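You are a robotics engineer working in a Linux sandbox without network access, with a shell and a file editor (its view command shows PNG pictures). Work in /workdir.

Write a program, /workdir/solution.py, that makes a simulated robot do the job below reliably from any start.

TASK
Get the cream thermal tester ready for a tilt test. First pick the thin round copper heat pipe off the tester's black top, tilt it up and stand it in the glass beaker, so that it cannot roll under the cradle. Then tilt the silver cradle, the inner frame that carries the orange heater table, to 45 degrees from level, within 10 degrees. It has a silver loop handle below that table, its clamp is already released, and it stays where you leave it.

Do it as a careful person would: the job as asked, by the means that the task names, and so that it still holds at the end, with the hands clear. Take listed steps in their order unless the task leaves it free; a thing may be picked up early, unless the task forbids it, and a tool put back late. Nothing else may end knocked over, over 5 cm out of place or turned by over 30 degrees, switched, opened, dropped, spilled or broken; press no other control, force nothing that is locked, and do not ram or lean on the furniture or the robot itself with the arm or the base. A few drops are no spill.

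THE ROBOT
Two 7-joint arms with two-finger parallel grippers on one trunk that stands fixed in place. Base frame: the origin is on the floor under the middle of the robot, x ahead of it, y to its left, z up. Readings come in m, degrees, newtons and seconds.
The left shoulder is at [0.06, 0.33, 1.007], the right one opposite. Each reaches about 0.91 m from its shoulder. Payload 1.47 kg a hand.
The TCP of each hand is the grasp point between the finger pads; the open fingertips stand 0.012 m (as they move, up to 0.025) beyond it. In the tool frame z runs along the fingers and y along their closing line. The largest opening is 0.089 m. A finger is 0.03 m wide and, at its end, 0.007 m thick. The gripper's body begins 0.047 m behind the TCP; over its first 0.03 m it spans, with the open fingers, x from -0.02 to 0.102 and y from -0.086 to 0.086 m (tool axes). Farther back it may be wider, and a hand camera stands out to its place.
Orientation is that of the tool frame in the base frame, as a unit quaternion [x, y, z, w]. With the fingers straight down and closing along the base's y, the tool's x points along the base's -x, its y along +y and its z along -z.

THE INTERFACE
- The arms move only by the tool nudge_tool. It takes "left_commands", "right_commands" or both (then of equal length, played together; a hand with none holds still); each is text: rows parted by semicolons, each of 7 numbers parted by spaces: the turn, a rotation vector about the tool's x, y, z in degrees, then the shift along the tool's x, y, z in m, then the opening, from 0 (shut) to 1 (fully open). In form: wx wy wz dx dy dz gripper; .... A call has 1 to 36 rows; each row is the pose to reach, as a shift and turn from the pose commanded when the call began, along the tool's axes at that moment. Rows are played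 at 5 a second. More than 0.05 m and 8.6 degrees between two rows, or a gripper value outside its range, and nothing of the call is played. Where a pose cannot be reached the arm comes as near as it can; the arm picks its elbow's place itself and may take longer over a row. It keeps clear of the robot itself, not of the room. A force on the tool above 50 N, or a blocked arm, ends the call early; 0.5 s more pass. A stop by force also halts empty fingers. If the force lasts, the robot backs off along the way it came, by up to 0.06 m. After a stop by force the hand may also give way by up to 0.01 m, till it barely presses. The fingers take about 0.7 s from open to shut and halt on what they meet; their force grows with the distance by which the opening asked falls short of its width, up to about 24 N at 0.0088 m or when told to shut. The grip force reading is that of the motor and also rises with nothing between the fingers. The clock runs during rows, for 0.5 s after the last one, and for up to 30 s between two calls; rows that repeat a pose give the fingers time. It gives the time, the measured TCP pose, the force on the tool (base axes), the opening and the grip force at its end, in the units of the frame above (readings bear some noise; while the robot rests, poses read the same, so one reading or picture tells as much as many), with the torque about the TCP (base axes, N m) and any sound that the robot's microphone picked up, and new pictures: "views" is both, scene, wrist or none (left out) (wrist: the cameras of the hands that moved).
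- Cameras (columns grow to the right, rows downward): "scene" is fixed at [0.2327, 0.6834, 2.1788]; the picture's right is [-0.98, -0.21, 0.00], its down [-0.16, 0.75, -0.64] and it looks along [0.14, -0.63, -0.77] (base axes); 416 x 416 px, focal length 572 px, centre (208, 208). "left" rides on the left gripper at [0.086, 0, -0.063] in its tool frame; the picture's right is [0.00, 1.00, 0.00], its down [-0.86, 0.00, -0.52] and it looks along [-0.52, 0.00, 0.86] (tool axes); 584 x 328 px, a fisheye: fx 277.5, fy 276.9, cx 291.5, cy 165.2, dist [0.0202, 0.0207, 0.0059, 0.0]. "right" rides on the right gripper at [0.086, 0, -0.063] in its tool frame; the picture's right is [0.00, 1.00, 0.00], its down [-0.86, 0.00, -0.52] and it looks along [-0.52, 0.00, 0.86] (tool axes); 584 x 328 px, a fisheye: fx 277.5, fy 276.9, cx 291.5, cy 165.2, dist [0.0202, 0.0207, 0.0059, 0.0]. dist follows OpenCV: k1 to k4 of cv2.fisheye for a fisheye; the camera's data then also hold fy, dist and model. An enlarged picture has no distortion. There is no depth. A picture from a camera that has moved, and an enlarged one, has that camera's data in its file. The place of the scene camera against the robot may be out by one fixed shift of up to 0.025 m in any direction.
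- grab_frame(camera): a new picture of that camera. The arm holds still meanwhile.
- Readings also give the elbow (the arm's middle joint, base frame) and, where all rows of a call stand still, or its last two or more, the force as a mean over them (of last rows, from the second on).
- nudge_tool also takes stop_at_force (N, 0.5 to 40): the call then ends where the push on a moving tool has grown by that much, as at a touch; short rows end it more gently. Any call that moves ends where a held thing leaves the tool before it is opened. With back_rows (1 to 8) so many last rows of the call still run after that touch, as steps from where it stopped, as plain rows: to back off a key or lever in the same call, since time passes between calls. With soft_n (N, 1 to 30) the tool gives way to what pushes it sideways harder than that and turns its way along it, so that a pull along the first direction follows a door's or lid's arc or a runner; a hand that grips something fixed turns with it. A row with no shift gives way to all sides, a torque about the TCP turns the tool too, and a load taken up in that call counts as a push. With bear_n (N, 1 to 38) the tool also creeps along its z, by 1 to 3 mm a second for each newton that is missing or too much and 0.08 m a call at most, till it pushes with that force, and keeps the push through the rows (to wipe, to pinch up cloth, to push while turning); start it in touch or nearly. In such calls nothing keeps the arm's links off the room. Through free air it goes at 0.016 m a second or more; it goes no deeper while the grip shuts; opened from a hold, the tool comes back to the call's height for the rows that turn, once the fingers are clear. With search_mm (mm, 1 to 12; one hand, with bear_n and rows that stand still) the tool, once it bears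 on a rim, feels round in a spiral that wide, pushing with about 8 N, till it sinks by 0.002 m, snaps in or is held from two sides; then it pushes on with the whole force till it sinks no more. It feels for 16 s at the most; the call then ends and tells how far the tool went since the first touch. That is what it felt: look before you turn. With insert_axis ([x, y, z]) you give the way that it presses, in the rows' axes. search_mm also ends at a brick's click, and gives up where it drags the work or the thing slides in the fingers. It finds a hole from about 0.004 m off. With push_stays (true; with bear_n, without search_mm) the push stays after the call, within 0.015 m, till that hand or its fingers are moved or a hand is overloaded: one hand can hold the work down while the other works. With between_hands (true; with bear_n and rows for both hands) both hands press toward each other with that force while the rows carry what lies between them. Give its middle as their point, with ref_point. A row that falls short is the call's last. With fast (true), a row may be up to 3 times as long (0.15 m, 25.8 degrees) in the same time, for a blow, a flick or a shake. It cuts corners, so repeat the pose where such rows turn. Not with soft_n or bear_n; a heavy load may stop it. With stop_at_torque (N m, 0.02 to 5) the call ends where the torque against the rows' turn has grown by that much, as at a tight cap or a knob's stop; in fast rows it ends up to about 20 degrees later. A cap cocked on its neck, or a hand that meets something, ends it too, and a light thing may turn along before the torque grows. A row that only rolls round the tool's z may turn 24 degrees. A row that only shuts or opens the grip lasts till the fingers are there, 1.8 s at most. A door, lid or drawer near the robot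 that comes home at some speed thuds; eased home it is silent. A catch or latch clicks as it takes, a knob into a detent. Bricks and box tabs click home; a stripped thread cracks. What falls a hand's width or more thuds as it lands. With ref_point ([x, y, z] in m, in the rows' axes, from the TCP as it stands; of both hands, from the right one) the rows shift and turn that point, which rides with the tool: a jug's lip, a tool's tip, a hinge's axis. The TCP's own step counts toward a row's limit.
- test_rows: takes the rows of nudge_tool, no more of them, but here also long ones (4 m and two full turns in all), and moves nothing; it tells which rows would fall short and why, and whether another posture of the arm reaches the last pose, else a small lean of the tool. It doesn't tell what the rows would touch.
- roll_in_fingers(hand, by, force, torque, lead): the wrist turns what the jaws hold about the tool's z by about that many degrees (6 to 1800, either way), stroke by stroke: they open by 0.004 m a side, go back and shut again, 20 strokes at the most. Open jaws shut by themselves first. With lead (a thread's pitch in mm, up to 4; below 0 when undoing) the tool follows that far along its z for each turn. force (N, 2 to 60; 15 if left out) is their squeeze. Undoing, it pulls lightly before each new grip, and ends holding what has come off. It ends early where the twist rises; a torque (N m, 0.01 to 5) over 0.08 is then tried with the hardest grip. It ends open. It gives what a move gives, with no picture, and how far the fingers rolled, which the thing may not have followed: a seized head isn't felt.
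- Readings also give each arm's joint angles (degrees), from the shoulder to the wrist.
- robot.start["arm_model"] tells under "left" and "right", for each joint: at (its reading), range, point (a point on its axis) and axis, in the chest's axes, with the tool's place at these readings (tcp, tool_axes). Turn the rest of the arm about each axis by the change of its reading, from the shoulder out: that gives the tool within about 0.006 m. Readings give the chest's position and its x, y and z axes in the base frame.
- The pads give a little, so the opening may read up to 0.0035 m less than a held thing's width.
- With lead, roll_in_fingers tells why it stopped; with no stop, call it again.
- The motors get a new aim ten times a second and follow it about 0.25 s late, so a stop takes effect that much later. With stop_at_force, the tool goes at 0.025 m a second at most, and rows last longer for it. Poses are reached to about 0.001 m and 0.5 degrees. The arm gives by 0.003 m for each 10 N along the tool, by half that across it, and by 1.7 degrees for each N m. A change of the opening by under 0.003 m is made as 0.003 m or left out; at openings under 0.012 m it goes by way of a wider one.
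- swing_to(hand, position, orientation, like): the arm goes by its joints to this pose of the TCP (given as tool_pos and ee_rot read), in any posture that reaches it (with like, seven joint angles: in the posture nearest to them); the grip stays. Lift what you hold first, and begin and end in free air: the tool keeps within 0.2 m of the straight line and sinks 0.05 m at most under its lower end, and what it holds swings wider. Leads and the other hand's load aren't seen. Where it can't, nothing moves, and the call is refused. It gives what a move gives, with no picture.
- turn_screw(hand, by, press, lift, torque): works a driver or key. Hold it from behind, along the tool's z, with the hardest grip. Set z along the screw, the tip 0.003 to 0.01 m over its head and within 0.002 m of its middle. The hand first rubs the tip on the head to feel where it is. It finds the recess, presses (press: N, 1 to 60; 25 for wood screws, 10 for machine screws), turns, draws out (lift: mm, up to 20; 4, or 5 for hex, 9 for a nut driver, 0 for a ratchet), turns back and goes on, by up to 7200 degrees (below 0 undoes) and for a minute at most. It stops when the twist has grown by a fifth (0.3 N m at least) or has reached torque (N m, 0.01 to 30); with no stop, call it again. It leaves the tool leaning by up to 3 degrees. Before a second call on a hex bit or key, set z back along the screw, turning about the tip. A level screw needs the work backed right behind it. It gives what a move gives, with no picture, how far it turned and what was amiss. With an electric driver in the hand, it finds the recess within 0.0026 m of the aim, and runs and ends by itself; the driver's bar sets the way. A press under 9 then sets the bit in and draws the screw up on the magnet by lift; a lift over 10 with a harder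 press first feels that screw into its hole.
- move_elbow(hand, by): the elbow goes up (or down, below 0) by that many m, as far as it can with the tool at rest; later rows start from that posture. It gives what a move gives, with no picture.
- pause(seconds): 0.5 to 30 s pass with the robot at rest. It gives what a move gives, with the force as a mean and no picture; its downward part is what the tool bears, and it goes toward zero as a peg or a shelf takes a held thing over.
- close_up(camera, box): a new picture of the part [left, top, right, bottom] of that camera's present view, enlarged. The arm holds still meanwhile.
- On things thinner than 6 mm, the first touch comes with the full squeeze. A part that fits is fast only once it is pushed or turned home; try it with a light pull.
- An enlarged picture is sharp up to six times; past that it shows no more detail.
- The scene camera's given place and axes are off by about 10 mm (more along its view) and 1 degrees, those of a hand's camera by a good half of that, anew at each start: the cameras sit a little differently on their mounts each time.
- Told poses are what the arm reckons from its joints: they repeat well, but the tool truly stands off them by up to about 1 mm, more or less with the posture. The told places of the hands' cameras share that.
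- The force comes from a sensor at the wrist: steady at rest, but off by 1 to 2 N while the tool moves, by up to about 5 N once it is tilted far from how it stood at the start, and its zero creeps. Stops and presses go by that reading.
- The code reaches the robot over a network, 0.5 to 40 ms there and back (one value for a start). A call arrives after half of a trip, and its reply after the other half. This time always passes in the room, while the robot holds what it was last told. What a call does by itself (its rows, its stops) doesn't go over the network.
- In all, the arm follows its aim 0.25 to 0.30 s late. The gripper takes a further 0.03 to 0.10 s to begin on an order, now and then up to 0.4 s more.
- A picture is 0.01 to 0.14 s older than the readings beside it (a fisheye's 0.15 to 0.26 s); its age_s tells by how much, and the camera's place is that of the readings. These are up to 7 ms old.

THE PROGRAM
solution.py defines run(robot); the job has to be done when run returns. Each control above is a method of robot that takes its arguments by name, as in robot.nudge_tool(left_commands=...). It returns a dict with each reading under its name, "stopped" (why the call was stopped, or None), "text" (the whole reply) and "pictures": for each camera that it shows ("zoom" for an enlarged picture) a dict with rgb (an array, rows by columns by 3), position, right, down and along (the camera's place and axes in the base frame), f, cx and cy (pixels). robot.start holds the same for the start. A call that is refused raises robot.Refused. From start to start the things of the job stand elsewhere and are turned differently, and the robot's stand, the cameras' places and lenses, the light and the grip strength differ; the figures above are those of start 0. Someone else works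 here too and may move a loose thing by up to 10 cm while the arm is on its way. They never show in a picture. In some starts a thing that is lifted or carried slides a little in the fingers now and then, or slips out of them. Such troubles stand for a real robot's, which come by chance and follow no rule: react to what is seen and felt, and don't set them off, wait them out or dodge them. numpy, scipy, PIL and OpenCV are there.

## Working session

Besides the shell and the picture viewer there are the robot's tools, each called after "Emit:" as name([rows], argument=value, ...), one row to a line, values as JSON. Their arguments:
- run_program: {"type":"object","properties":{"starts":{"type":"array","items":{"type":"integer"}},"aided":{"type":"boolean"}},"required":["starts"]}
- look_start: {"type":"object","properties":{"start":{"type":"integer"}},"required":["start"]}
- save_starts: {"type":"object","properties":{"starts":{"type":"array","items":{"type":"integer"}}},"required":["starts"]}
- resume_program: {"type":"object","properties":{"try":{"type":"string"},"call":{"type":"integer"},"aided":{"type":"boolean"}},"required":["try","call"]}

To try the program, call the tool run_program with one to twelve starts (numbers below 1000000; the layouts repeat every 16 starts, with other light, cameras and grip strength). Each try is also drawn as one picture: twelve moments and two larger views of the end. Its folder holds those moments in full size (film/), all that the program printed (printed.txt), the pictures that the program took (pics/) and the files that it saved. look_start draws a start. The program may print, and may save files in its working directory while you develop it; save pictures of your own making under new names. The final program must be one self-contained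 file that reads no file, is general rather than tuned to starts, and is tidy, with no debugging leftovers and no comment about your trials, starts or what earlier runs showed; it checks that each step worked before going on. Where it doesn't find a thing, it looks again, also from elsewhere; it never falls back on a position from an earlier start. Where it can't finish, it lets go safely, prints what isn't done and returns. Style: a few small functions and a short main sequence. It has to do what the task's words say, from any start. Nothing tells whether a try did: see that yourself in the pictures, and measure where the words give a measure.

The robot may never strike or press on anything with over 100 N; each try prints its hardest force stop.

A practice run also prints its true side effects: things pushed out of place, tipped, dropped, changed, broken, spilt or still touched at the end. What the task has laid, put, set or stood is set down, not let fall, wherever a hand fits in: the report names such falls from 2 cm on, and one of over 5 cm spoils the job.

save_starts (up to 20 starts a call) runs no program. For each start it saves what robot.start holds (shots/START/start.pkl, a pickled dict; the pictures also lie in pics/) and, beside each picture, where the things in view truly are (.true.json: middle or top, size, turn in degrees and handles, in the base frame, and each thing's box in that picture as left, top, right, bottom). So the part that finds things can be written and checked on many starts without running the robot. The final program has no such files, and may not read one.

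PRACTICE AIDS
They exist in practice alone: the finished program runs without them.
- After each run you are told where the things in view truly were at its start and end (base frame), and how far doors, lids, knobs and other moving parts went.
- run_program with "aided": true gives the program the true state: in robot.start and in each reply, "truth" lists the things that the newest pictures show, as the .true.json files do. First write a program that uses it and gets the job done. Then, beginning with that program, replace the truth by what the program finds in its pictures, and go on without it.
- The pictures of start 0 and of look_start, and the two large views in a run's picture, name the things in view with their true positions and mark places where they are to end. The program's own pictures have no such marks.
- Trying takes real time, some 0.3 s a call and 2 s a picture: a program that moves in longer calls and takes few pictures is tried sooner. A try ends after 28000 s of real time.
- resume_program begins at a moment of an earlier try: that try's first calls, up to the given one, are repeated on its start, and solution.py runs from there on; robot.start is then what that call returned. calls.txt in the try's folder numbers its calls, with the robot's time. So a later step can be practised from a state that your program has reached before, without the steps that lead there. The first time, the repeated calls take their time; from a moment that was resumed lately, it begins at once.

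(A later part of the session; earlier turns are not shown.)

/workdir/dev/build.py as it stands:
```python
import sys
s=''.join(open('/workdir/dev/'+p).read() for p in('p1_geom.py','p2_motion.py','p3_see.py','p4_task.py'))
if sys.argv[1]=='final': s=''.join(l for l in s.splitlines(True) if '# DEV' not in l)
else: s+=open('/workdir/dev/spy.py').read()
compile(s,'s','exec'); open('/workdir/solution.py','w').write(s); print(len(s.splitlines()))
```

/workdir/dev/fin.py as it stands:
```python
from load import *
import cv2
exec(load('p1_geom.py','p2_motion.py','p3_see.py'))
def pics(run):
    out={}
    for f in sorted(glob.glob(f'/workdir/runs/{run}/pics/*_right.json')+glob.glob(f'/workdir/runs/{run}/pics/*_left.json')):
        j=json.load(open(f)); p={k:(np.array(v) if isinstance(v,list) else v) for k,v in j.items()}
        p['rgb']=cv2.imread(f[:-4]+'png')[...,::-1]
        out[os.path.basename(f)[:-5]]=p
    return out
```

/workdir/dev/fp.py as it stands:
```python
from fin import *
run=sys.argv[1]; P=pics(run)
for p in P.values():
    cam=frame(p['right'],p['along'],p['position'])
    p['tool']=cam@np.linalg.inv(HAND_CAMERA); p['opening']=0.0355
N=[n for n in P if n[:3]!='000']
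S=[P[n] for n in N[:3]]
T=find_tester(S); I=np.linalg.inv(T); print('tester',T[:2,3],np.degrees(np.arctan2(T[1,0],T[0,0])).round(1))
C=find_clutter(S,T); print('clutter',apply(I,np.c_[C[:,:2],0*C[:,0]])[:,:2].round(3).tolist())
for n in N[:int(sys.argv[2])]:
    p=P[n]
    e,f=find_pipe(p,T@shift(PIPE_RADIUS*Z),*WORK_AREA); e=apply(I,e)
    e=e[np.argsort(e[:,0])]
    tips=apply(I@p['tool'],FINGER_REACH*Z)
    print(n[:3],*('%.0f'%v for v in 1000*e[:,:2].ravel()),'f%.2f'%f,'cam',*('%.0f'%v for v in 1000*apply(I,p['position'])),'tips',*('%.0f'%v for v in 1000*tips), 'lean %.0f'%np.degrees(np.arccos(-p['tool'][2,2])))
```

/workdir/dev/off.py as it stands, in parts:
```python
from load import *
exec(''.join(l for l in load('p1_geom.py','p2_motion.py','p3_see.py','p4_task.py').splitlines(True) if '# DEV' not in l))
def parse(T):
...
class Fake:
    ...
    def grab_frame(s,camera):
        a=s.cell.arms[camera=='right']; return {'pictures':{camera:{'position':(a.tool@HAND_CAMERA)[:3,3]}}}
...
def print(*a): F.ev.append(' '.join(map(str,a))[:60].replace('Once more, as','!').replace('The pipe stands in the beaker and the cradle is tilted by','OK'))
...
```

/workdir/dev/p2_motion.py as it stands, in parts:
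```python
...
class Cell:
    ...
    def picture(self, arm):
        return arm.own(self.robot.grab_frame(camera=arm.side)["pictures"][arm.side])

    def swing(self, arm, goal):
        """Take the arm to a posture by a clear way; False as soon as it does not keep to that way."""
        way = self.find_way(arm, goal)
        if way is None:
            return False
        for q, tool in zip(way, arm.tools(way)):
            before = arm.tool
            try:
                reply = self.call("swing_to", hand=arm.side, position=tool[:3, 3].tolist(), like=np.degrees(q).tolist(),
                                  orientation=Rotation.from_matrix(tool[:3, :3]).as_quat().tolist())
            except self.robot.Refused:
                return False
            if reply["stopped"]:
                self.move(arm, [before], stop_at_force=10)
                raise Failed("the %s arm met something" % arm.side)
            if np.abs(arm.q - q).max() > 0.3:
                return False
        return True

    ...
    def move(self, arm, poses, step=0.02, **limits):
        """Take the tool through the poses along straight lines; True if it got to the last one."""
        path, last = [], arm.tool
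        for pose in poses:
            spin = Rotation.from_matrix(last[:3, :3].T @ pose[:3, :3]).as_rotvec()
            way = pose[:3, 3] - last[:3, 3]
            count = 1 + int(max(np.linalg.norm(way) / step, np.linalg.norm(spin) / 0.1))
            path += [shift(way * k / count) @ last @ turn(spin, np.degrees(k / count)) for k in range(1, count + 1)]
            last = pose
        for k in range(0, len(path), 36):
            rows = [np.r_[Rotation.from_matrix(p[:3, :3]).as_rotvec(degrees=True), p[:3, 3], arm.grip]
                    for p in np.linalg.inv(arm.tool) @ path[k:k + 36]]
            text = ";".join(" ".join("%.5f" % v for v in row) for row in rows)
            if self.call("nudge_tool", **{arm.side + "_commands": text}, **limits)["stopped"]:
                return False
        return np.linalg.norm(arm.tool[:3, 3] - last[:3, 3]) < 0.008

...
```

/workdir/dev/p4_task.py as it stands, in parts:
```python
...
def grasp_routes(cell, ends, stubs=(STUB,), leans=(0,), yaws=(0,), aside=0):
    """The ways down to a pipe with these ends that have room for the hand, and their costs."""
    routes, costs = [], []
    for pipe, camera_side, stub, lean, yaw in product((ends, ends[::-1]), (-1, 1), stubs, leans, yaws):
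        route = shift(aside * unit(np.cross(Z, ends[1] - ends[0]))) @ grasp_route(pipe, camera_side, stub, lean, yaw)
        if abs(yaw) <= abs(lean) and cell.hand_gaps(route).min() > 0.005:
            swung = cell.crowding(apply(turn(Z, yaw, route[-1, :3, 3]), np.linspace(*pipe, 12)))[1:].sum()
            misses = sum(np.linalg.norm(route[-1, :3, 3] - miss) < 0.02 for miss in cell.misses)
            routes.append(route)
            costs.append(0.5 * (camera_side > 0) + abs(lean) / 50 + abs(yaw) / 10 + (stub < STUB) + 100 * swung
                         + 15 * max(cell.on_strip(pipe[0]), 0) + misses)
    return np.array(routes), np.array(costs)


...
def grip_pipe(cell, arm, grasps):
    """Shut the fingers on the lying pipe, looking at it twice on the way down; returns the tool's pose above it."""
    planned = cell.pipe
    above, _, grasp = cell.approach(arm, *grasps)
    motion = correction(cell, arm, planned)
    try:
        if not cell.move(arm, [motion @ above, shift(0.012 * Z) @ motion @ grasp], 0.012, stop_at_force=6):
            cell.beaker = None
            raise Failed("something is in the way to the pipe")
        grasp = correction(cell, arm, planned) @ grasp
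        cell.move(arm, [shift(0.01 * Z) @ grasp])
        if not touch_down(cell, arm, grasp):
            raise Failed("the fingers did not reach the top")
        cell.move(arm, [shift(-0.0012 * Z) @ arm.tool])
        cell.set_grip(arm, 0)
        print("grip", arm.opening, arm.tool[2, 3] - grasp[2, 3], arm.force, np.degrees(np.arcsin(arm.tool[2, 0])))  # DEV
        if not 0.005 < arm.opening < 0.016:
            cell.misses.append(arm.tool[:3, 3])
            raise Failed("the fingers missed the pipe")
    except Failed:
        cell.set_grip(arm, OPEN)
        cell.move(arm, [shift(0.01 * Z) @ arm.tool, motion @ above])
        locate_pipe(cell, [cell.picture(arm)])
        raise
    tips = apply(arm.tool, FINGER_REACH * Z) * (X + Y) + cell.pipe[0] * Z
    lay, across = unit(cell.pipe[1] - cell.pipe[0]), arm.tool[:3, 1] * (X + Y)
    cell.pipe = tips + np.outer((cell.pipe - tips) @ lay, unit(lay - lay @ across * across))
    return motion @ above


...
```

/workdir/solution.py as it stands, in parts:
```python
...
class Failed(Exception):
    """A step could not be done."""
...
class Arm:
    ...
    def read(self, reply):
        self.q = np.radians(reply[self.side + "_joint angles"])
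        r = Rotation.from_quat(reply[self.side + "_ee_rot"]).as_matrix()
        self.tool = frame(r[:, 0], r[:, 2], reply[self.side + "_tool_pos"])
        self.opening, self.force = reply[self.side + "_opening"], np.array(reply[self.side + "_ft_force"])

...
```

```bash
cd /workdir/dev; export OMP_NUM_THREADS=1; python3 - <<'E'
def sub(f,a,b):
    s=open(f).read(); assert s.count(a)==1,(f,a,s.count(a)); open(f,'w').write(s.replace(a,b))
sub('p4_task.py','''    """The ways down to a pipe with these ends that have room for the hand, and their costs."""''','''    """The ways down to a pipe, or a little aside of it, that have room for the hand; and their costs."""''')
sub('p4_task.py','''            cell.beaker = None
            raise Failed("something''','''            cell.beaker = None                                     # it may have been moved
            raise Failed("something''')
E
python3 build.py final; awk 'length>120' ../solution.py; cp ../solution.py old/final_v25.py; python3 -m pyflakes ../solution.py 2>&1 | head; diff old/final_v23.py old/final_v25.py | grep '^>' | cut -c1-130; timeout 500 python3 off.py 0 0 2 4 10 | cut -c1-150
```

```text
948
python3.13: No module named pyflakes
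> # A finger's outline as the hand's camera sees it, from the pad's far edge round the tip; y counts from the pad.
> FINGER_OUTLINE = np.array([(-15, 0, 0), (-15, 0, 22.5), (15, 0, 22.5), (15, 7, 22.5), (15, 7, 8)]) / 1000
>         self.side, self.grip, self.camera_error = side, OPEN, np.zeros(3)
>         """The picture of this hand's camera, with its corrected place and with where the fingers are."""
>         return shifted(dict(picture, tool=self.tool, opening=self.opening), self.camera_error)
> def shifted(picture, error):
>     """The picture with its camera's place corrected along the tool's axes."""
>     return dict(picture, position=picture["position"] + picture["tool"][:3, :3] @ error)
> 
> 
> def find_camera_error(pictures):
>     """How far a hand's camera sits from its told place, by the outline of the fingers: dark in all its pictures."""
>     def fit(errors):
>         seen = points - (errors @ tool[:3, :3].T)[:, None, None, None]
>         steps = [colours(brightest, seen + d * outward) - colours(brightest, seen - d * outward)
>                  for d in (0.0006, 0.0015, 0.003)]
>         return np.nan_to_num(np.clip(steps, -0.5, 0.5))[:, 1].mean((0, 2, 3, 4))
> 
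>     brightest = dict(pictures[0], rgb=np.max([picture["rgb"] for picture in pictures], 0))
>     tool, sides = brightest.pop("tool"), np.reshape((1, -1), (2, 1, 1))
>     corners = apply(tool, (FINGER_OUTLINE + brightest["opening"] / 2 * Y) * (X + sides * Y + Z))
>     points = np.linspace(corners[:, :-1], corners[:, 1:], 8)
>     outward = sides * unit(np.cross(np.diff(corners, axis=1), points - brightest["position"]))
>     error = climb(fit, np.zeros(3), (0.003, 0.003, 0.003))
>     return error * (fit(error[None])[0] > 0.3)
> 
> 
>     error = find_camera_error(pictures)
>     arm.camera_error, pictures = arm.camera_error + error, [shifted(picture, error) for picture in pictures]
> def grasp_routes(cell, ends, stubs=(STUB,), leans=(0,), yaws=(0,), aside=0):
>     """The ways down to a pipe, or a little aside of it, that have room for the hand; and their costs."""
>     for pipe, camera_side, stub, lean, yaw in product((ends, ends[::-1]), (-1, 1), stubs, leans, yaws):
>         route = shift(aside * unit(np.cross(Z, ends[1] - ends[0]))) @ grasp_route(pipe, camera_side, stub, lean, yaw)
>             cell.beaker = None                                     # it may have been moved
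>     ways = heading(np.arange(0, 360, 15)) @ cell.tester[:3, :3].T
>     for far, way, spin in product((0.03, 0.06, 0.1, 0.15, 0.21), ways, range(-60, 61, 15)):
>         motions = [shift(f * far * way) @ turn(Z, f * spin, start[:3, 3]) for f in np.linspace(0, 1, 6)]
>     routes, held = routes[np.argsort(costs)[:np.isfinite(costs).sum()]], apply(np.linalg.inv(lifted), cell.pipe)
>     in_reach = (route for route in routes[:120] if cell.options(arm, *grasp_routes(cell, apply(route[-2], held))))
>     if len(routes):
>         cell.move(arm, [lifted, *next(in_reach, routes[0])[:-1]], 0.012)
>             if not cell.move(arm, [shift(-0.015 * Z) @ foot], 0.0015, stop_at_force=2):
>     for _ in range(18):
>             if cell.pipe is None and cell.beaker is not None and pipe_stands(cell, arm):
>                 return
>             if cell.pipe is None or cell.beaker is None:
>             if cell.options(arm, *(grasps := grasp_routes(cell, cell.pipe))):
>             elif any(cell.options(arm, *(grasps := grasp_routes(cell, cell.pipe, *LEANING_GRASPS, aside)))
>                      for aside in (0, 0.01, -0.01)):
0 [-0.02 -0.26 -0.13 -0.39] 27 carry OK 46 8
2 [ 0.18 -0.27  0.02 -0.29] 38 slide 0.03 slide 0.03 carry OK 46 16
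4 [-0.2  -0.07 -0.1  -0.19] 33 slide 0.06 carry OK 46 11
10 [ 0.   -0.26 -0.15 -0.2 ] 33 slide 0.10 carry OK 46 12
```

Emit:
run_program(starts=[176,177,178,179,180,181,182,183,184,185,186,187])

```text
start 176: the program ran to its end; ended at 104 s after 60 calls; force stops 0; side effects: none; picture: runs/033_start176/film.png
truly, at the start (base frame, m): round heat pipe middle [0.547, -0.115, 0.915], turned -129.0 degrees; glass beaker middle [0.502, -0.405, 0.959], turned -62.0 degrees; tester tilting cradle middle [0.617, 0.221, 1.227], turned to -0.0 degrees (shut 0.0, open 90.0); tester cold plate ram middle [0.618, 0.211, 1.346], slid to 0.0 (shut 0.0, open 0.093); thermal tester emergency stop middle [0.46, -0.195, 0.934], slid to 0.0 (shut 0.0, open 0.008); lid middle [0.665, -0.255, 1.016], turned -145.0 degrees; alcohol spray bottle trigger middle [0.727, -0.217, 1.115], turned to -0.0 degrees (shut 0.0, open 20.0); grease tub middle [0.665, -0.255, 0.966], turned -145.0 degrees
truly, at the end (base frame, m): round heat pipe middle [0.502, -0.422, 0.986], turned -92.0 degrees; glass beaker middle [0.502, -0.406, 0.959], turned -62.0 degrees; tester tilting cradle middle [0.581, 0.221, 1.247], turned to 45.6 degrees (shut 0.0, open 90.0); tester cold plate ram middle [0.666, 0.211, 1.329], slid to 0.0004 (shut 0.0, open 0.093); tester tilt clamp middle [0.633, 0.402, 1.335], turned to 90.0 degrees (shut 0.0, open 90.0); thermal tester stop button middle [0.46, 0.23, 0.913], slid to -0.0 (shut 0.0, open 0.004); thermal tester start button middle [0.46, 0.35, 0.913], slid to -0.0 (shut 0.0, open 0.004)
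truly, parts that move: tester tilting cradle turns from 0 (shut) to 90 (open) degrees: -0 at the start, -0 to 45.6 on the way, 45.6 at the end; tester cold plate ram slides from 0 (shut) to 93 (open) mm: 0 at the start, 0 to 0.4 on the way, 0.4 at the end; thermal tester emergency stop slides from 0 (shut) to 8 (open) mm: 0 at the start, 0 to 0 on the way, 0 at the end; alcohol spray bottle trigger turns from 0 (shut) to 20 (open) degrees: -0 at the start, -0 to -0 on the way, -0 at the end; thermal tester stop button slides from 0 (shut) to 4 (open) mm: -0 at the start, -0 to -0 on the way, -0 at the end; thermal tester start button slides from 0 (shut) to 4 (open) mm: -0 at the start, -0 to -0 on the way, -0 at the end; tester tilt clamp turns from 0 (shut) to 90 (open) degrees: 90 at the start, 90 to 90 on the way, 90 at the end
The pipe stands in the beaker and the cradle is tilted by 46 degrees.

start 177: the program ran to its end; ended at 144 s after 81 calls; force stops 0; side effects: none; picture: runs/033_start177/film.png
truly, at the start (base frame, m): round heat pipe middle [0.627, -0.288, 0.914], turned -98.0 degrees; glass beaker middle [0.494, -0.329, 0.959], turned -103.0 degrees; tester tilting cradle middle [0.667, 0.171, 1.227], turned to -0.0 degrees (shut 0.0, open 90.0); tester cold plate ram middle [0.668, 0.161, 1.346], slid to 0.0 (shut 0.0, open 0.093); thermal tester start button middle [0.51, 0.3, 0.913], slid to -0.0 (shut 0.0, open 0.004); thermal tester emergency stop middle [0.51, -0.245, 0.934], slid to 0.0 (shut 0.0, open 0.008); thermal tester stop button middle [0.51, 0.18, 0.913], slid to -0.0 (shut 0.0, open 0.004); lid middle [0.715, -0.305, 1.016], turned -145.0 degrees
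truly, at the end (base frame, m): round heat pipe middle [0.489, -0.305, 0.995], turned 105.0 degrees; glass beaker middle [0.494, -0.329, 0.959], turned -103.0 degrees; tester tilting cradle middle [0.631, 0.171, 1.246], turned to 45.0 degrees (shut 0.0, open 90.0); tester cold plate ram middle [0.715, 0.161, 1.329], slid to 0.0004 (shut 0.0, open 0.093); tester tilt clamp middle [0.683, 0.352, 1.335], turned to 90.0 degrees (shut 0.0, open 90.0); thermal tester stop button middle [0.51, 0.18, 0.913], slid to -0.0 (shut 0.0, open 0.004); thermal tester start button middle [0.51, 0.3, 0.913], slid to -0.0 (shut 0.0, open 0.004)
truly, parts that move: tester tilting cradle turns from 0 (shut) to 90 (open) degrees: -0 at the start, -0 to 45 on the way, 45 at the end; tester cold plate ram slides from 0 (shut) to 93 (open) mm: 0 at the start, 0 to 0.4 on the way, 0.4 at the end; thermal tester start button slides from 0 (shut) to 4 (open) mm: -0 at the start, -0 to -0 on the way, -0 at the end; thermal tester emergency stop slides from 0 (shut) to 8 (open) mm: 0 at the start, 0 to 0 on the way, 0 at the end; thermal tester stop button slides from 0 (shut) to 4 (open) mm: -0 at the start, -0 to -0 on the way, -0 at the end; alcohol spray bottle trigger turns from 0 (shut) to 20 (open) degrees: -0 at the start, -0 to -0 on the way, -0 at the end; tester computer flap turns from 0 (shut) to 100 (open) degrees: 0 at the start, 0 to 0 on the way, 0 at the end; tester tilt clamp turns from 0 (shut) to 90 (open) degrees: 90 at the start, 90 to 90 on the way, 90 at the end
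Once more, as the pipe lies elsewhere now
The pipe stands in the beaker and the cradle is tilted by 44 degrees.

start 178: the program ran to its end; ended at 218 s after 121 calls; force stops 0; side effects: none; picture: runs/033_start178/film.png
truly, at the start (base frame, m): round heat pipe middle [0.46, -0.63, 0.914], turned 142.0 degrees; glass beaker middle [0.381, -0.502, 0.957], turned 178.0 degrees; tester tilting cradle middle [0.592, -0.351, 1.227], turned to -0.0 degrees (shut 0.0, open 90.0); tester cold plate ram middle [0.586, -0.358, 1.346], slid to 0.0 (shut 0.0, open 0.093)
truly, at the end (base frame, m): round heat pipe middle [0.312, -0.549, 0.984], turned 22.0 degrees; glass beaker middle [0.299, -0.552, 0.957], turned 178.0 degrees; tester tilting cradle middle [0.567, -0.326, 1.246], turned to 44.7 degrees (shut 0.0, open 90.0); tester cold plate ram middle [0.62, -0.391, 1.33], slid to 0.0004 (shut 0.0, open 0.093); tester tilt clamp middle [0.732, -0.233, 1.335], turned to 90.0 degrees (shut 0.0, open 90.0); thermal tester stop button middle [0.488, -0.233, 0.913], slid to -0.0 (shut 0.0, open 0.004)
truly, parts that move: tester tilting cradle turns from 0 (shut) to 90 (open) degrees: -0 at the start, -0 to 44.7 on the way, 44.7 at the end; tester cold plate ram slides from 0 (shut) to 93 (open) mm: 0 at the start, 0 to 0.4 on the way, 0.4 at the end; alcohol spray bottle trigger turns from 0 (shut) to 20 (open) degrees: -0 at the start, -0 to -0 on the way, -0 at the end; thermal tester emergency stop slides from 0 (shut) to 8 (open) mm: 0 at the start, 0 to 0 on the way, 0 at the end; thermal tester stop button slides from 0 (shut) to 4 (open) mm: -0 at the start, -0 to -0 on the way, -0 at the end; tester keyboard drawer slides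 from 0 (shut) to 270 (open) mm: 0 at the start, 0 to 0 on the way, 0 at the end; thermal tester start button slides from 0 (shut) to 4 (open) mm: -0 at the start, -0 to -0 on the way, -0 at the end; tester tilt clamp turns from 0 (shut) to 90 (open) degrees: 90 at the start, 90 to 90 on the way, 90 at the end
Once more, as something is in the way to the pipe
The pipe stands in the beaker and the cradle is tilted by 46 degrees.

start 179: the program ran to its end; ended at 127 s after 74 calls; force stops 0; side effects: none; picture: runs/033_start179/film.png
truly, at the start (base frame, m): round heat pipe middle [0.52, -0.072, 0.915], turned -125.0 degrees; glass beaker middle [0.569, -0.406, 0.957], turned 17.0 degrees; tester tilting cradle middle [0.617, 0.221, 1.227], turned to -0.0 degrees (shut 0.0, open 90.0); tester cold plate ram middle [0.618, 0.211, 1.346], slid to 0.0 (shut 0.0, open 0.093); thermal tester start button middle [0.46, 0.35, 0.913], slid to -0.0 (shut 0.0, open 0.004); thermal tester emergency stop middle [0.46, -0.195, 0.934], slid to 0.0 (shut 0.0, open 0.008); thermal tester stop button middle [0.46, 0.23, 0.913], slid to -0.0 (shut 0.0, open 0.004); lid middle [0.665, -0.255, 1.016], turned -145.0 degrees; alcohol spray bottle trigger middle [0.727, -0.217, 1.115], turned to -0.0 degrees (shut 0.0, open 20.0); grease tub middle [0.665, -0.255, 0.966], turned -145.0 degrees
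truly, at the end (base frame, m): round heat pipe middle [0.581, -0.394, 0.984], turned -133.0 degrees; glass beaker middle [0.57, -0.405, 0.957], turned 17.0 degrees; tester tilting cradle middle [0.582, 0.221, 1.246], turned to 44.5 degrees (shut 0.0, open 90.0); tester cold plate ram middle [0.665, 0.211, 1.33], slid to 0.0004 (shut 0.0, open 0.093); tester tilt clamp middle [0.633, 0.402, 1.335], turned to 90.0 degrees (shut 0.0, open 90.0); thermal tester stop button middle [0.46, 0.23, 0.913], slid to -0.0 (shut 0.0, open 0.004)
truly, parts that move: tester tilting cradle turns from 0 (shut) to 90 (open) degrees: -0 at the start, -0 to 44.5 on the way, 44.5 at the end; tester cold plate ram slides from 0 (shut) to 93 (open) mm: 0 at the start, 0 to 0.4 on the way, 0.4 at the end; thermal tester start button slides from 0 (shut) to 4 (open) mm: -0 at the start, -0 to -0 on the way, -0 at the end; thermal tester emergency stop slides from 0 (shut) to 8 (open) mm: 0 at the start, 0 to 0 on the way, 0 at the end; thermal tester stop button slides from 0 (shut) to 4 (open) mm: -0 at the start, -0 to -0 on the way, -0 at the end; alcohol spray bottle trigger turns from 0 (shut) to 20 (open) degrees: -0 at the start, -0 to -0 on the way, -0 at the end; tester tilt clamp turns from 0 (shut) to 90 (open) degrees: 90 at the start, 90 to 90 on the way, 90 at the end
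Once more, as the pipe lies elsewhere now
The pipe stands in the beaker and the cradle is tilted by 45 degrees.

start 180: the program ran to its end; ended at 163 s after 90 calls; force stops 0; side effects: none; picture: runs/033_start180/film.png
truly, at the start (base frame, m): round heat pipe middle [0.473, 0.031, 0.916], turned -48.0 degrees; glass beaker middle [0.557, -0.436, 0.957], turned -118.0 degrees; tester tilting cradle middle [0.617, 0.171, 1.227], turned to -0.0 degrees (shut 0.0, open 90.0); thermal tester emergency stop middle [0.46, -0.245, 0.934], slid to 0.0 (shut 0.0, open 0.008); thermal tester start button middle [0.46, 0.3, 0.913], slid to -0.0 (shut 0.0, open 0.004); tester cold plate ram middle [0.618, 0.161, 1.346], slid to 0.0 (shut 0.0, open 0.093); thermal tester stop button middle [0.46, 0.18, 0.913], slid to -0.0 (shut 0.0, open 0.004); lid middle [0.665, -0.305, 1.016], turned -145.0 degrees; alcohol spray bottle trigger middle [0.727, -0.267, 1.115], turned to -0.0 degrees (shut 0.0, open 20.0); grease tub middle [0.665, -0.305, 0.966], turned -145.0 degrees
truly, at the end (base frame, m): round heat pipe middle [0.567, -0.427, 0.984], turned -131.0 degrees; glass beaker middle [0.557, -0.436, 0.957], turned -118.0 degrees; tester tilting cradle middle [0.58, 0.171, 1.248], turned to 46.9 degrees (shut 0.0, open 90.0); tester cold plate ram middle [0.667, 0.161, 1.328], slid to 0.0003 (shut 0.0, open 0.093); tester tilt clamp middle [0.633, 0.352, 1.335], turned to 90.0 degrees (shut 0.0, open 90.0); thermal tester stop button middle [0.46, 0.18, 0.913], slid to -0.0 (shut 0.0, open 0.004); thermal tester start button middle [0.46, 0.3, 0.913], slid to -0.0 (shut 0.0, open 0.004)
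truly, parts that move: tester tilting cradle turns from 0 (shut) to 90 (open) degrees: -0 at the start, -0 to 46.9 on the way, 46.9 at the end; thermal tester emergency stop slides from 0 (shut) to 8 (open) mm: 0 at the start, 0 to 0 on the way, 0 at the end; thermal tester start button slides from 0 (shut) to 4 (open) mm: -0 at the start, -0 to -0 on the way, -0 at the end; tester cold plate ram slides from 0 (shut) to 93 (open) mm: 0 at the start, 0 to 0.3 on the way, 0.3 at the end; thermal tester stop button slides from 0 (shut) to 4 (open) mm: -0 at the start, -0 to -0 on the way, -0 at the end; alcohol spray bottle trigger turns from 0 (shut) to 20 (open) degrees: -0 at the start, -0 to -0 on the way, -0 at the end; tester tilt clamp turns from 0 (shut) to 90 (open) degrees: 90 at the start, 90 to 90 on the way, 90 at the end
Once more, as the pipe is not in sight
The pipe stands in the beaker and the cradle is tilted by 45 degrees.

start 181: the program ran to its end; ended at 100 s after 57 calls; force stops 0; side effects: none; picture: runs/033_start181/film.png
truly, at the start (base frame, m): round heat pipe middle [0.513, -0.331, 0.916], turned -7.0 degrees; glass beaker middle [0.467, -0.108, 0.959], turned -123.0 degrees; tester tilting cradle middle [0.617, 0.171, 1.227], turned to -0.0 degrees (shut 0.0, open 90.0); thermal tester emergency stop middle [0.46, -0.245, 0.934], slid to 0.0 (shut 0.0, open 0.008); thermal tester start button middle [0.46, 0.3, 0.913], slid to -0.0 (shut 0.0, open 0.004); tester cold plate ram middle [0.618, 0.161, 1.346], slid to 0.0 (shut 0.0, open 0.093); thermal tester stop button middle [0.46, 0.18, 0.913], slid to -0.0 (shut 0.0, open 0.004); lid middle [0.665, -0.305, 1.016], turned -145.0 degrees; alcohol spray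 bottle trigger middle [0.727, -0.267, 1.115], turned to -0.0 degrees (shut 0.0, open 20.0); grease tub middle [0.665, -0.305, 0.966], turned -145.0 degrees
truly, at the end (base frame, m): round heat pipe middle [0.466, -0.093, 0.986], turned -75.0 degrees; glass beaker middle [0.467, -0.107, 0.959], turned -123.0 degrees; tester tilting cradle middle [0.581, 0.171, 1.247], turned to 46.0 degrees (shut 0.0, open 90.0); tester cold plate ram middle [0.666, 0.161, 1.329], slid to 0.0004 (shut 0.0, open 0.093); thermal tester stop button middle [0.46, 0.18, 0.913], slid to -0.0 (shut 0.0, open 0.004); thermal tester start button middle [0.46, 0.3, 0.913], slid to -0.0 (shut 0.0, open 0.004)
truly, parts that move: tester tilting cradle turns from 0 (shut) to 90 (open) degrees: -0 at the start, -0 to 46 on the way, 46 at the end; thermal tester emergency stop slides from 0 (shut) to 8 (open) mm: 0 at the start, 0 to 0 on the way, 0 at the end; thermal tester start button slides from 0 (shut) to 4 (open) mm: -0 at the start, -0 to -0 on the way, -0 at the end; tester cold plate ram slides from 0 (shut) to 93 (open) mm: 0 at the start, 0 to 0.4 on the way, 0.4 at the end; thermal tester stop button slides from 0 (shut) to 4 (open) mm: -0 at the start, -0 to -0 on the way, -0 at the end; alcohol spray bottle trigger turns from 0 (shut) to 20 (open) degrees: -0 at the start, -0 to -0 on the way, -0 at the end
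The pipe stands in the beaker and the cradle is tilted by 46 degrees.

start 182: the program ran to its end; ended at 113 s after 62 calls; force stops 0; side effects: none; picture: runs/033_start182/film.png
truly, at the start (base frame, m): round heat pipe middle [0.592, -0.166, 0.915], turned -45.0 degrees; glass beaker middle [0.656, -0.529, 0.957], turned -147.0 degrees; tester tilting cradle middle [0.667, 0.171, 1.227], turned to -0.0 degrees (shut 0.0, open 90.0); tester cold plate ram middle [0.668, 0.161, 1.346], slid to 0.0 (shut 0.0, open 0.093); thermal tester start button middle [0.51, 0.3, 0.913], slid to -0.0 (shut 0.0, open 0.004); thermal tester emergency stop middle [0.51, -0.245, 0.934], slid to 0.0 (shut 0.0, open 0.008); thermal tester stop button middle [0.51, 0.18, 0.913], slid to -0.0 (shut 0.0, open 0.004); lid middle [0.715, -0.305, 1.016], turned -145.0 degrees
truly, at the end (base frame, m): round heat pipe middle [0.669, -0.521, 0.983], turned -149.0 degrees; glass beaker middle [0.657, -0.529, 0.957], turned -147.0 degrees; tester tilting cradle middle [0.631, 0.171, 1.247], turned to 45.6 degrees (shut 0.0, open 90.0); tester cold plate ram middle [0.716, 0.161, 1.329], slid to 0.0004 (shut 0.0, open 0.093); tester tilt clamp middle [0.683, 0.352, 1.335], turned to 90.0 degrees (shut 0.0, open 90.0); thermal tester stop button middle [0.51, 0.18, 0.913], slid to -0.0 (shut 0.0, open 0.004); thermal tester start button middle [0.51, 0.3, 0.913], slid to -0.0 (shut 0.0, open 0.004)
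truly, parts that move: tester tilting cradle turns from 0 (shut) to 90 (open) degrees: -0 at the start, -0 to 45.6 on the way, 45.6 at the end; tester cold plate ram slides from 0 (shut) to 93 (open) mm: 0 at the start, 0 to 0.4 on the way, 0.4 at the end; thermal tester start button slides from 0 (shut) to 4 (open) mm: -0 at the start, -0 to -0 on the way, -0 at the end; thermal tester emergency stop slides from 0 (shut) to 8 (open) mm: 0 at the start, 0 to 0 on the way, 0 at the end; thermal tester stop button slides from 0 (shut) to 4 (open) mm: -0 at the start, -0 to -0 on the way, -0 at the end; alcohol spray bottle trigger turns from 0 (shut) to 20 (open) degrees: -0 at the start, -0 to -0 on the way, -0 at the end; tester tilt clamp turns from 0 (shut) to 90 (open) degrees: 90 at the start, 90 to 90 on the way, 90 at the end
The pipe stands in the beaker and the cradle is tilted by 46 degrees.

start 183: the program ran to its end; ended at 119 s after 68 calls; force stops 0; side effects: none; picture: runs/033_start183/film.png
truly, at the start (base frame, m): round heat pipe middle [0.453, -0.027, 0.916], turned 72.0 degrees; glass beaker middle [0.466, -0.37, 0.959], turned -147.0 degrees; tester tilting cradle middle [0.617, 0.121, 1.227], turned to -0.0 degrees (shut 0.0, open 90.0); thermal tester emergency stop middle [0.46, -0.295, 0.934], slid to 0.0 (shut 0.0, open 0.008); thermal tester start button middle [0.46, 0.25, 0.913], slid to -0.0 (shut 0.0, open 0.004); tester cold plate ram middle [0.618, 0.111, 1.346], slid to 0.0 (shut 0.0, open 0.093); thermal tester stop button middle [0.46, 0.13, 0.913], slid to -0.0 (shut 0.0, open 0.004); lid middle [0.665, -0.355, 1.016], turned -145.0 degrees; alcohol spray bottle trigger middle [0.727, -0.317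, 1.115], turned to -0.0 degrees (shut 0.0, open 20.0); grease tub middle [0.665, -0.355, 0.966], turned -145.0 degrees
truly, at the end (base frame, m): round heat pipe middle [0.472, -0.385, 0.986], turned 106.0 degrees; glass beaker middle [0.467, -0.371, 0.959], turned -147.0 degrees; tester tilting cradle middle [0.582, 0.121, 1.246], turned to 43.9 degrees (shut 0.0, open 90.0); tester cold plate ram middle [0.664, 0.111, 1.33], slid to 0.0004 (shut 0.0, open 0.093); tester tilt clamp middle [0.633, 0.302, 1.335], turned to 90.0 degrees (shut 0.0, open 90.0); thermal tester stop button middle [0.46, 0.13, 0.913], slid to -0.0 (shut 0.0, open 0.004)
truly, parts that move: tester tilting cradle turns from 0 (shut) to 90 (open) degrees: -0 at the start, -0 to 44 on the way, 43.9 at the end; thermal tester emergency stop slides from 0 (shut) to 8 (open) mm: 0 at the start, 0 to 0 on the way, 0 at the end; thermal tester start button slides from 0 (shut) to 4 (open) mm: -0 at the start, -0 to -0 on the way, -0 at the end; tester cold plate ram slides from 0 (shut) to 93 (open) mm: 0 at the start, 0 to 0.4 on the way, 0.4 at the end; thermal tester stop button slides from 0 (shut) to 4 (open) mm: -0 at the start, -0 to -0 on the way, -0 at the end; alcohol spray bottle trigger turns from 0 (shut) to 20 (open) degrees: -0 at the start, -0 to -0 on the way, -0 at the end; tester tilt clamp turns from 0 (shut) to 90 (open) degrees: 90 at the start, 90 to 90 on the way, 90 at the end
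Once more, as the pipe lies elsewhere now
The pipe stands in the beaker and the cradle is tilted by 45 degrees.

start 184: the program ran to its end; ended at 138 s after 75 calls; force stops 0; side effects: none; picture: runs/033_start184/film.png
truly, at the start (base frame, m): round heat pipe middle [0.373, -0.564, 0.914], turned -36.0 degrees; glass beaker middle [0.093, -0.643, 0.959], turned -3.0 degrees; tester tilting cradle middle [0.522, -0.351, 1.227], turned to -0.0 degrees (shut 0.0, open 90.0); tester cold plate ram middle [0.516, -0.358, 1.346], slid to 0.0 (shut 0.0, open 0.093)
truly, at the end (base frame, m): round heat pipe middle [0.109, -0.636, 0.986], turned -137.0 degrees; glass beaker middle [0.094, -0.643, 0.959], turned -3.0 degrees; tester tilting cradle middle [0.497, -0.326, 1.245], turned to 43.6 degrees (shut 0.0, open 90.0); tester cold plate ram middle [0.548, -0.391, 1.33], slid to 0.0004 (shut 0.0, open 0.093); tester tilt clamp middle [0.661, -0.233, 1.335], turned to 90.0 degrees (shut 0.0, open 90.0); thermal tester stop button middle [0.417, -0.233, 0.913], slid to -0.0 (shut 0.0, open 0.004)
truly, parts that move: tester tilting cradle turns from 0 (shut) to 90 (open) degrees: -0 at the start, -0 to 43.6 on the way, 43.6 at the end; tester cold plate ram slides from 0 (shut) to 93 (open) mm: 0 at the start, 0 to 0.4 on the way, 0.4 at the end; thermal tester emergency stop slides from 0 (shut) to 8 (open) mm: 0 at the start, 0 to 0 on the way, 0 at the end; alcohol spray bottle trigger turns from 0 (shut) to 20 (open) degrees: -0 at the start, -0 to -0 on the way, -0 at the end; thermal tester stop button slides from 0 (shut) to 4 (open) mm: -0 at the start, -0 to -0 on the way, -0 at the end; thermal tester start button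 slides from 0 (shut) to 4 (open) mm: -0 at the start, -0 to -0 on the way, -0 at the end; tester tilt clamp turns from 0 (shut) to 90 (open) degrees: 90 at the start, 90 to 90 on the way, 90 at the end
The pipe stands in the beaker and the cradle is tilted by 44 degrees.

start 185: the program ran to its end; ended at 104 s after 61 calls; force stops 0; side effects: none; picture: runs/033_start185/film.png
truly, at the start (base frame, m): round heat pipe middle [0.468, -0.111, 0.916], turned -108.0 degrees; glass beaker middle [0.673, -0.151, 0.957], turned 53.0 degrees; tester tilting cradle middle [0.617, 0.121, 1.227], turned to -0.0 degrees (shut 0.0, open 90.0); thermal tester emergency stop middle [0.46, -0.295, 0.934], slid to 0.0 (shut 0.0, open 0.008); tester cold plate ram middle [0.618, 0.111, 1.346], slid to 0.0 (shut 0.0, open 0.093); tester tilt clamp middle [0.633, 0.302, 1.335], turned to 90.0 degrees (shut 0.0, open 90.0); lid middle [0.665, -0.355, 1.016], turned -145.0 degrees; alcohol spray bottle trigger middle [0.727, -0.317, 1.115], turned to -0.0 degrees (shut 0.0, open 20.0); grease tub middle [0.665, -0.355, 0.966], turned -145.0 degrees
truly, at the end (base frame, m): round heat pipe middle [0.69, -0.153, 0.984], turned -1.0 degrees; glass beaker middle [0.675, -0.151, 0.957], turned 53.0 degrees; tester tilting cradle middle [0.582, 0.121, 1.246], turned to 44.1 degrees (shut 0.0, open 90.0); tester cold plate ram middle [0.665, 0.111, 1.33], slid to 0.0004 (shut 0.0, open 0.093); tester tilt clamp middle [0.633, 0.302, 1.335], turned to 90.0 degrees (shut 0.0, open 90.0); thermal tester stop button middle [0.46, 0.13, 0.913], slid to -0.0 (shut 0.0, open 0.004)
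truly, parts that move: tester tilting cradle turns from 0 (shut) to 90 (open) degrees: -0 at the start, -0 to 44.1 on the way, 44.1 at the end; thermal tester emergency stop slides from 0 (shut) to 8 (open) mm: 0 at the start, 0 to 0 on the way, 0 at the end; tester cold plate ram slides from 0 (shut) to 93 (open) mm: 0 at the start, 0 to 0.4 on the way, 0.4 at the end; tester tilt clamp turns from 0 (shut) to 90 (open) degrees: 90 at the start, 90 to 90 on the way, 90 at the end; alcohol spray bottle trigger turns from 0 (shut) to 20 (open) degrees: -0 at the start, -0 to -0 on the way, -0 at the end; thermal tester stop button slides from 0 (shut) to 4 (open) mm: -0 at the start, -0 to -0 on the way, -0 at the end; thermal tester start button slides from 0 (shut) to 4 (open) mm: -0 at the start, -0 to -0 on the way, -0 at the end
The pipe stands in the beaker and the cradle is tilted by 44 degrees.

start 186: the program ran to its end; ended at 127 s after 71 calls; force stops 0; side effects: none; picture: runs/033_start186/film.png
truly, at the start (base frame, m): round heat pipe middle [0.551, -0.067, 0.915], turned 159.0 degrees; glass beaker middle [0.511, -0.401, 0.959], turned -30.0 degrees; tester tilting cradle middle [0.617, 0.171, 1.227], turned to -0.0 degrees (shut 0.0, open 90.0); thermal tester emergency stop middle [0.46, -0.245, 0.934], slid to 0.0 (shut 0.0, open 0.008); thermal tester start button middle [0.46, 0.3, 0.913], slid to -0.0 (shut 0.0, open 0.004); tester cold plate ram middle [0.618, 0.161, 1.346], slid to 0.0 (shut 0.0, open 0.093); thermal tester stop button middle [0.46, 0.18, 0.913], slid to -0.0 (shut 0.0, open 0.004); lid middle [0.665, -0.305, 1.016], turned -145.0 degrees; alcohol spray bottle trigger middle [0.727, -0.267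, 1.115], turned to -0.0 degrees (shut 0.0, open 20.0); grease tub middle [0.665, -0.305, 0.966], turned -145.0 degrees
truly, at the end (base frame, m): round heat pipe middle [0.522, -0.39, 0.985], turned 60.0 degrees; glass beaker middle [0.511, -0.402, 0.959], turned -30.0 degrees; tester tilting cradle middle [0.581, 0.171, 1.247], turned to 45.2 degrees (shut 0.0, open 90.0); tester cold plate ram middle [0.666, 0.161, 1.329], slid to 0.0004 (shut 0.0, open 0.093); tester tilt clamp middle [0.633, 0.352, 1.335], turned to 90.0 degrees (shut 0.0, open 90.0); thermal tester stop button middle [0.46, 0.18, 0.913], slid to -0.0 (shut 0.0, open 0.004); thermal tester start button middle [0.46, 0.3, 0.913], slid to -0.0 (shut 0.0, open 0.004)
truly, parts that move: tester tilting cradle turns from 0 (shut) to 90 (open) degrees: -0 at the start, -0 to 45.2 on the way, 45.2 at the end; thermal tester emergency stop slides from 0 (shut) to 8 (open) mm: 0 at the start, 0 to 0 on the way, 0 at the end; thermal tester start button slides from 0 (shut) to 4 (open) mm: -0 at the start, -0 to -0 on the way, -0 at the end; tester cold plate ram slides from 0 (shut) to 93 (open) mm: 0 at the start, 0 to 0.4 on the way, 0.4 at the end; thermal tester stop button slides from 0 (shut) to 4 (open) mm: -0 at the start, -0 to -0 on the way, -0 at the end; alcohol spray bottle trigger turns from 0 (shut) to 20 (open) degrees: -0 at the start, -0 to -0 on the way, -0 at the end; tester tilt clamp turns from 0 (shut) to 90 (open) degrees: 90 at the start, 90 to 90 on the way, 90 at the end
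Once more, as the pipe is not in sight
The pipe stands in the beaker and the cradle is tilted by 45 degrees.

start 187: the program ran to its end; ended at 142 s after 80 calls; force stops 0; side effects: none; picture: runs/033_start187/film.png
truly, at the start (base frame, m): round heat pipe middle [0.519, 0.027, 0.916], turned 87.0 degrees; glass beaker middle [0.493, -0.139, 0.959], turned 100.0 degrees; tester tilting cradle middle [0.667, 0.171, 1.227], turned to -0.0 degrees (shut 0.0, open 90.0); thermal tester emergency stop middle [0.51, -0.245, 0.934], slid to 0.0 (shut 0.0, open 0.008); tester cold plate ram middle [0.668, 0.161, 1.346], slid to 0.0 (shut 0.0, open 0.093); lid middle [0.715, -0.305, 1.016], turned -145.0 degrees
truly, at the end (base frame, m): round heat pipe middle [0.49, -0.122, 0.986], turned -76.0 degrees; glass beaker middle [0.493, -0.138, 0.959], turned 100.0 degrees; tester tilting cradle middle [0.631, 0.171, 1.247], turned to 45.6 degrees (shut 0.0, open 90.0); tester cold plate ram middle [0.716, 0.161, 1.329], slid to 0.0004 (shut 0.0, open 0.093); tester tilt clamp middle [0.683, 0.352, 1.335], turned to 90.0 degrees (shut 0.0, open 90.0); thermal tester stop button middle [0.51, 0.18, 0.913], slid to -0.0 (shut 0.0, open 0.004); thermal tester start button middle [0.51, 0.3, 0.913], slid to -0.0 (shut 0.0, open 0.004)
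truly, parts that move: tester tilting cradle turns from 0 (shut) to 90 (open) degrees: -0 at the start, -0 to 45.6 on the way, 45.6 at the end; thermal tester emergency stop slides from 0 (shut) to 8 (open) mm: 0 at the start, 0 to 0 on the way, 0 at the end; tester cold plate ram slides from 0 (shut) to 93 (open) mm: 0 at the start, 0 to 0.4 on the way, 0.4 at the end; alcohol spray bottle trigger turns from 0 (shut) to 20 (open) degrees: -0 at the start, -0 to -0 on the way, -0 at the end; thermal tester stop button slides from 0 (shut) to 4 (open) mm: -0 at the start, -0 to -0 on the way, -0 at the end; thermal tester start button slides from 0 (shut) to 4 (open) mm: -0 at the start, -0 to -0 on the way, -0 at the end; tester tilt clamp turns from 0 (shut) to 90 (open) degrees: 90 at the start, 90 to 90 on the way, 90 at the end
The pipe stands in the beaker and the cradle is tilted by 46 degrees.
```

```bash
cd /workdir/dev; export OMP_NUM_THREADS=1; python3 fp.py 033_start178 22; python3 -c "
import cv2,numpy as np,glob
a=sorted(glob.glob('../runs/033_start177/pics/*_right.png'))[-2:]
n=sorted(glob.glob('../runs/033_start178/pics/*_right.png'))
ims=[cv2.putText(cv2.resize(cv2.imread(k),None,fx=.7,fy=.7),k[-22:-19]+' '+k[-13:-10],(5,20),0,.7,(0,255,255),2) for k in a+n[4:14]]
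cv2.imwrite('../v/m.png',np.vstack([np.hstack(ims[i:i+3]) for i in (0,3,6,9)]))"
```

```text
tester [ 0.6  -0.37] -44.8
clutter [[0.036, -0.465], [0.096, -0.37]]
009 17 -300 176 -276 f0.70 cam -236 -560 417 tips -151 -585 332 lean 2
011 16 -292 174 -268 f0.31 cam -262 -386 416 tips -173 -388 331 lean 2
013 16 -286 175 -266 f0.70 cam -241 -244 416 tips -152 -246 330 lean 2
017 4 -298 163 -279 f0.70 cam -97 -256 291 tips -66 -294 178 lean 25
022 -4 -294 154 -274 f0.56 cam 76 -285 222 tips 7 -296 120 lean 10
025 -1 -292 158 -273 f0.52 cam 94 -285 117 tips 25 -290 15 lean 10
034 -5 -295 153 -272 f0.50 cam 73 -284 218 tips 4 -293 116 lean 10
046 13 -292 171 -270 f0.70 cam -117 -321 170 tips -7 -306 117 lean 20
051 13 -294 171 -269 f0.70 cam -118 -325 170 tips -8 -308 117 lean 20
056 12 -300 170 -274 f0.68 cam -257 -577 415 tips -168 -577 330 lean 2
058 3 -292 163 -278 f0.22 cam -240 -457 416 tips -155 -434 331 lean 2
061 12 -293 168 -257 f0.54 cam -243 -299 416 tips -157 -276 330 lean 2
063 -300 -317 -175 -417 f0.01 cam -113 -367 291 tips -68 -322 186 lean 13
067 13 -291 172 -271 f0.70 cam -117 -276 171 tips -7 -288 117 lean 20
070 2 -290 161 -278 f0.67 cam -78 -271 72 tips 32 -285 19 lean 20
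081 5 -254 165 -242 f0.70 cam -127 -266 167 tips -17 -258 114 lean 20
088 -12 -257 147 -242 f0.54 cam 110 -247 207 tips 24 -254 119 lean 0
091 -9 -255 151 -242 f0.55 cam 113 -247 102 tips 27 -254 14 lean 0
100 -29 -463 65 -334 f0.39 cam -61 -319 291 tips -76 -391 193 lean 22
125 -83 -369 64 -304 f0.65 cam -279 -291 360 tips -180 -318 292 lean 12
128 -97 -376 -43 -226 f0.66 cam -138 -538 362 tips -130 -510 242 lean 58
```

View /workdir/v/m.png

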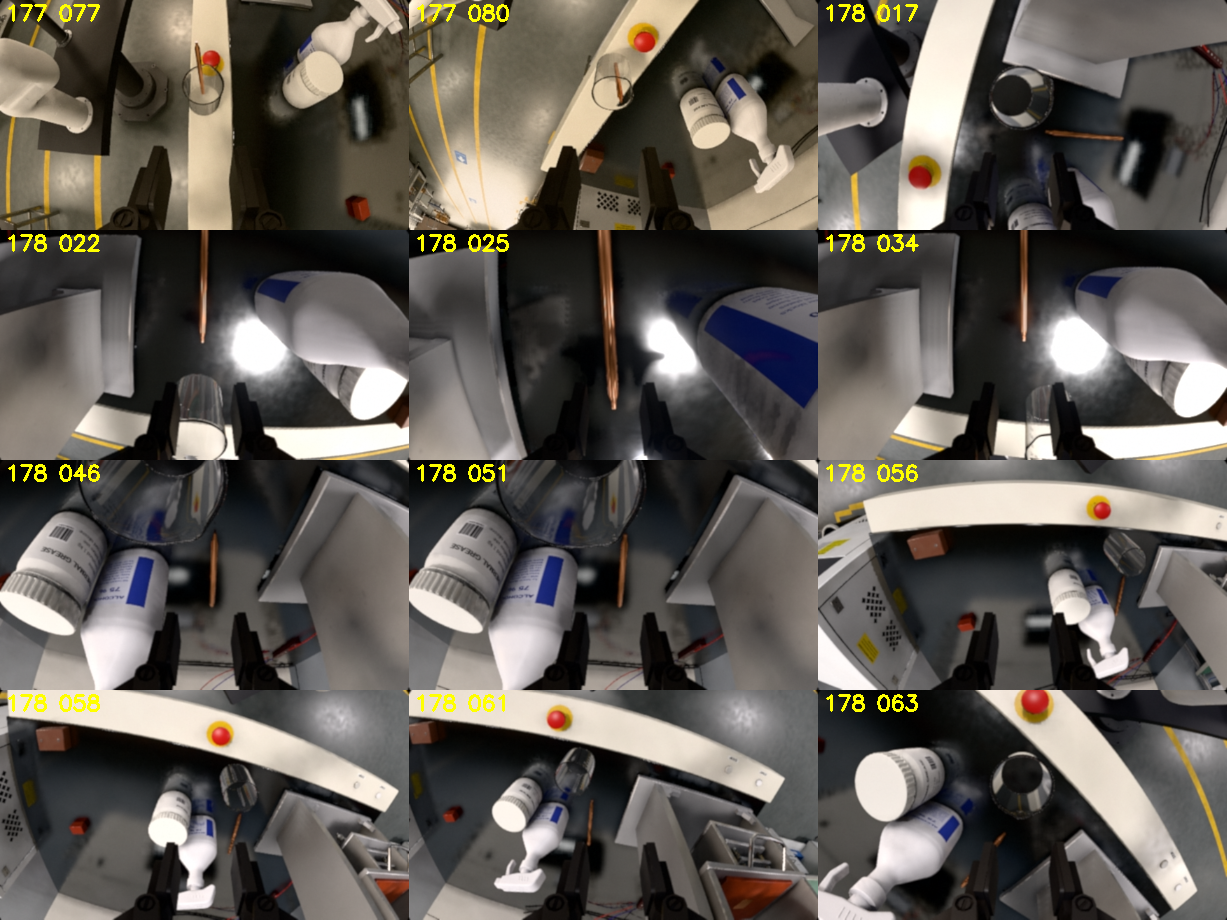

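```bash
cd /workdir; head -32 runs/033_start178/calls.txt | tr '\n' ';' | sed 's/nudge_tool/n/g; s/swing_to/S/g; s/grab_frame/PIC/g; s/ s / /g'; grep -n "picture\|pic" runs/033_start178/calls.txt | head -3; ls runs/033_start178/pics | grep png | head -12 | tr '\n' ' '; cat > solution.py <<'E'
def run(robot):
    s = robot.start
    print(s['clock'], s['right_tool_pos'], s['right_ee_rot'], s['right_joint angles'])
    r = robot.grab_frame(camera='scene')
    print([(t['name'], t['centre'], t['yaw'], t['tilt']) for t in r.get('truth', []) if 'beaker' in t['name']])
E
```

```text
1 2.5 n;2 4.1 n;3 6.4 S;4 7.8 S;5 10.5 S;6 12.6 S;7 12.6 PIC;8 15.4 S;9 15.4 PIC;10 17.1 S;11 17.1 PIC;12 20.9 S;13 22.9 S;14 22.9 PIC;15 27.8 S;16 29.1 S;17 30.4 S;18 30.4 PIC;19 36.0 n;20 36.0 PIC;21 37.3 n;22 41.2 n;23 42.0 n;24 43.8 n;25 47.3 n;26 49.2 n;27 49.3 PIC;28 59.1 S;29 60.9 S;30 62.1 S;31 63.6 S;32 65.0 S;000_left.png 000_right.png 000_scene.png 009_right.png 011_right.png 013_right.png 017_right.png 022_right.png 025_right.png 034_right.png 046_right.png 051_right.png 
```

Emit:
resume_program(try="033_start178", call=17, aided=true)

```text
start 178: the program ran to its end; ended at 30 s after 1 calls; force stops 0; side effects: none; picture: runs/034_start178/film.png
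truly, at the start (base frame, m): round heat pipe middle [0.46, -0.63, 0.914], turned 142.0 degrees; glass beaker middle [0.381, -0.502, 0.957], turned 178.0 degrees; tester tilting cradle middle [0.592, -0.351, 1.227], turned to -0.0 degrees (shut 0.0, open 90.0); tester cold plate ram middle [0.586, -0.358, 1.346], slid to 0.0 (shut 0.0, open 0.093)
truly, at the end (base frame, m): round heat pipe middle [0.46, -0.63, 0.914], turned 142.0 degrees; glass beaker middle [0.322, -0.537, 0.957], turned 178.0 degrees; tester tilting cradle middle [0.592, -0.351, 1.227], turned to -0.0 degrees (shut 0.0, open 90.0); alcohol spray bottle middle [0.375, -0.707, 1.035], turned 65.0 degrees; alcohol spray bottle trigger middle [0.361, -0.738, 1.115], turned to -0.0 degrees (shut 0.0, open 20.0); lid middle [0.29, -0.721, 1.016], turned 170.0 degrees; grease tub middle [0.29, -0.721, 0.966], turned 170.0 degrees; thermal tester emergency stop middle [0.187, -0.534, 0.934], slid to 0.0 (shut 0.0, open 0.008); thermal tester stop button middle [0.488, -0.233, 0.913], slid to -0.0 (shut 0.0, open 0.004); tester cold plate ram middle [0.586, -0.358, 1.346], slid to 0.0 (shut 0.0, open 0.093)
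truly, parts that move: tester tilting cradle turns from 0 (shut) to 90 (open) degrees: -0 at the start, -0 to -0 on the way, -0 at the end; tester cold plate ram slides from 0 (shut) to 93 (open) mm: 0 at the start, 0 to 0 on the way, 0 at the end; alcohol spray bottle trigger turns from 0 (shut) to 20 (open) degrees: -0 at the start, -0 to -0 on the way, -0 at the end; thermal tester emergency stop slides from 0 (shut) to 8 (open) mm: 0 at the start, 0 to 0 on the way, 0 at the end; thermal tester stop button slides from 0 (shut) to 4 (open) mm: -0 at the start, -0 to -0 on the way, -0 at the end
30.4 [0.3938, -0.5813, 1.0572] [0.947, -0.31, 0.082, 0.027] [-17.9, -20.9, -16.3, 124.7, -6.8, 65.6, 5.0]
[('glass beaker', [0.322, -0.537, 0.957], 178.0, 0)]
```

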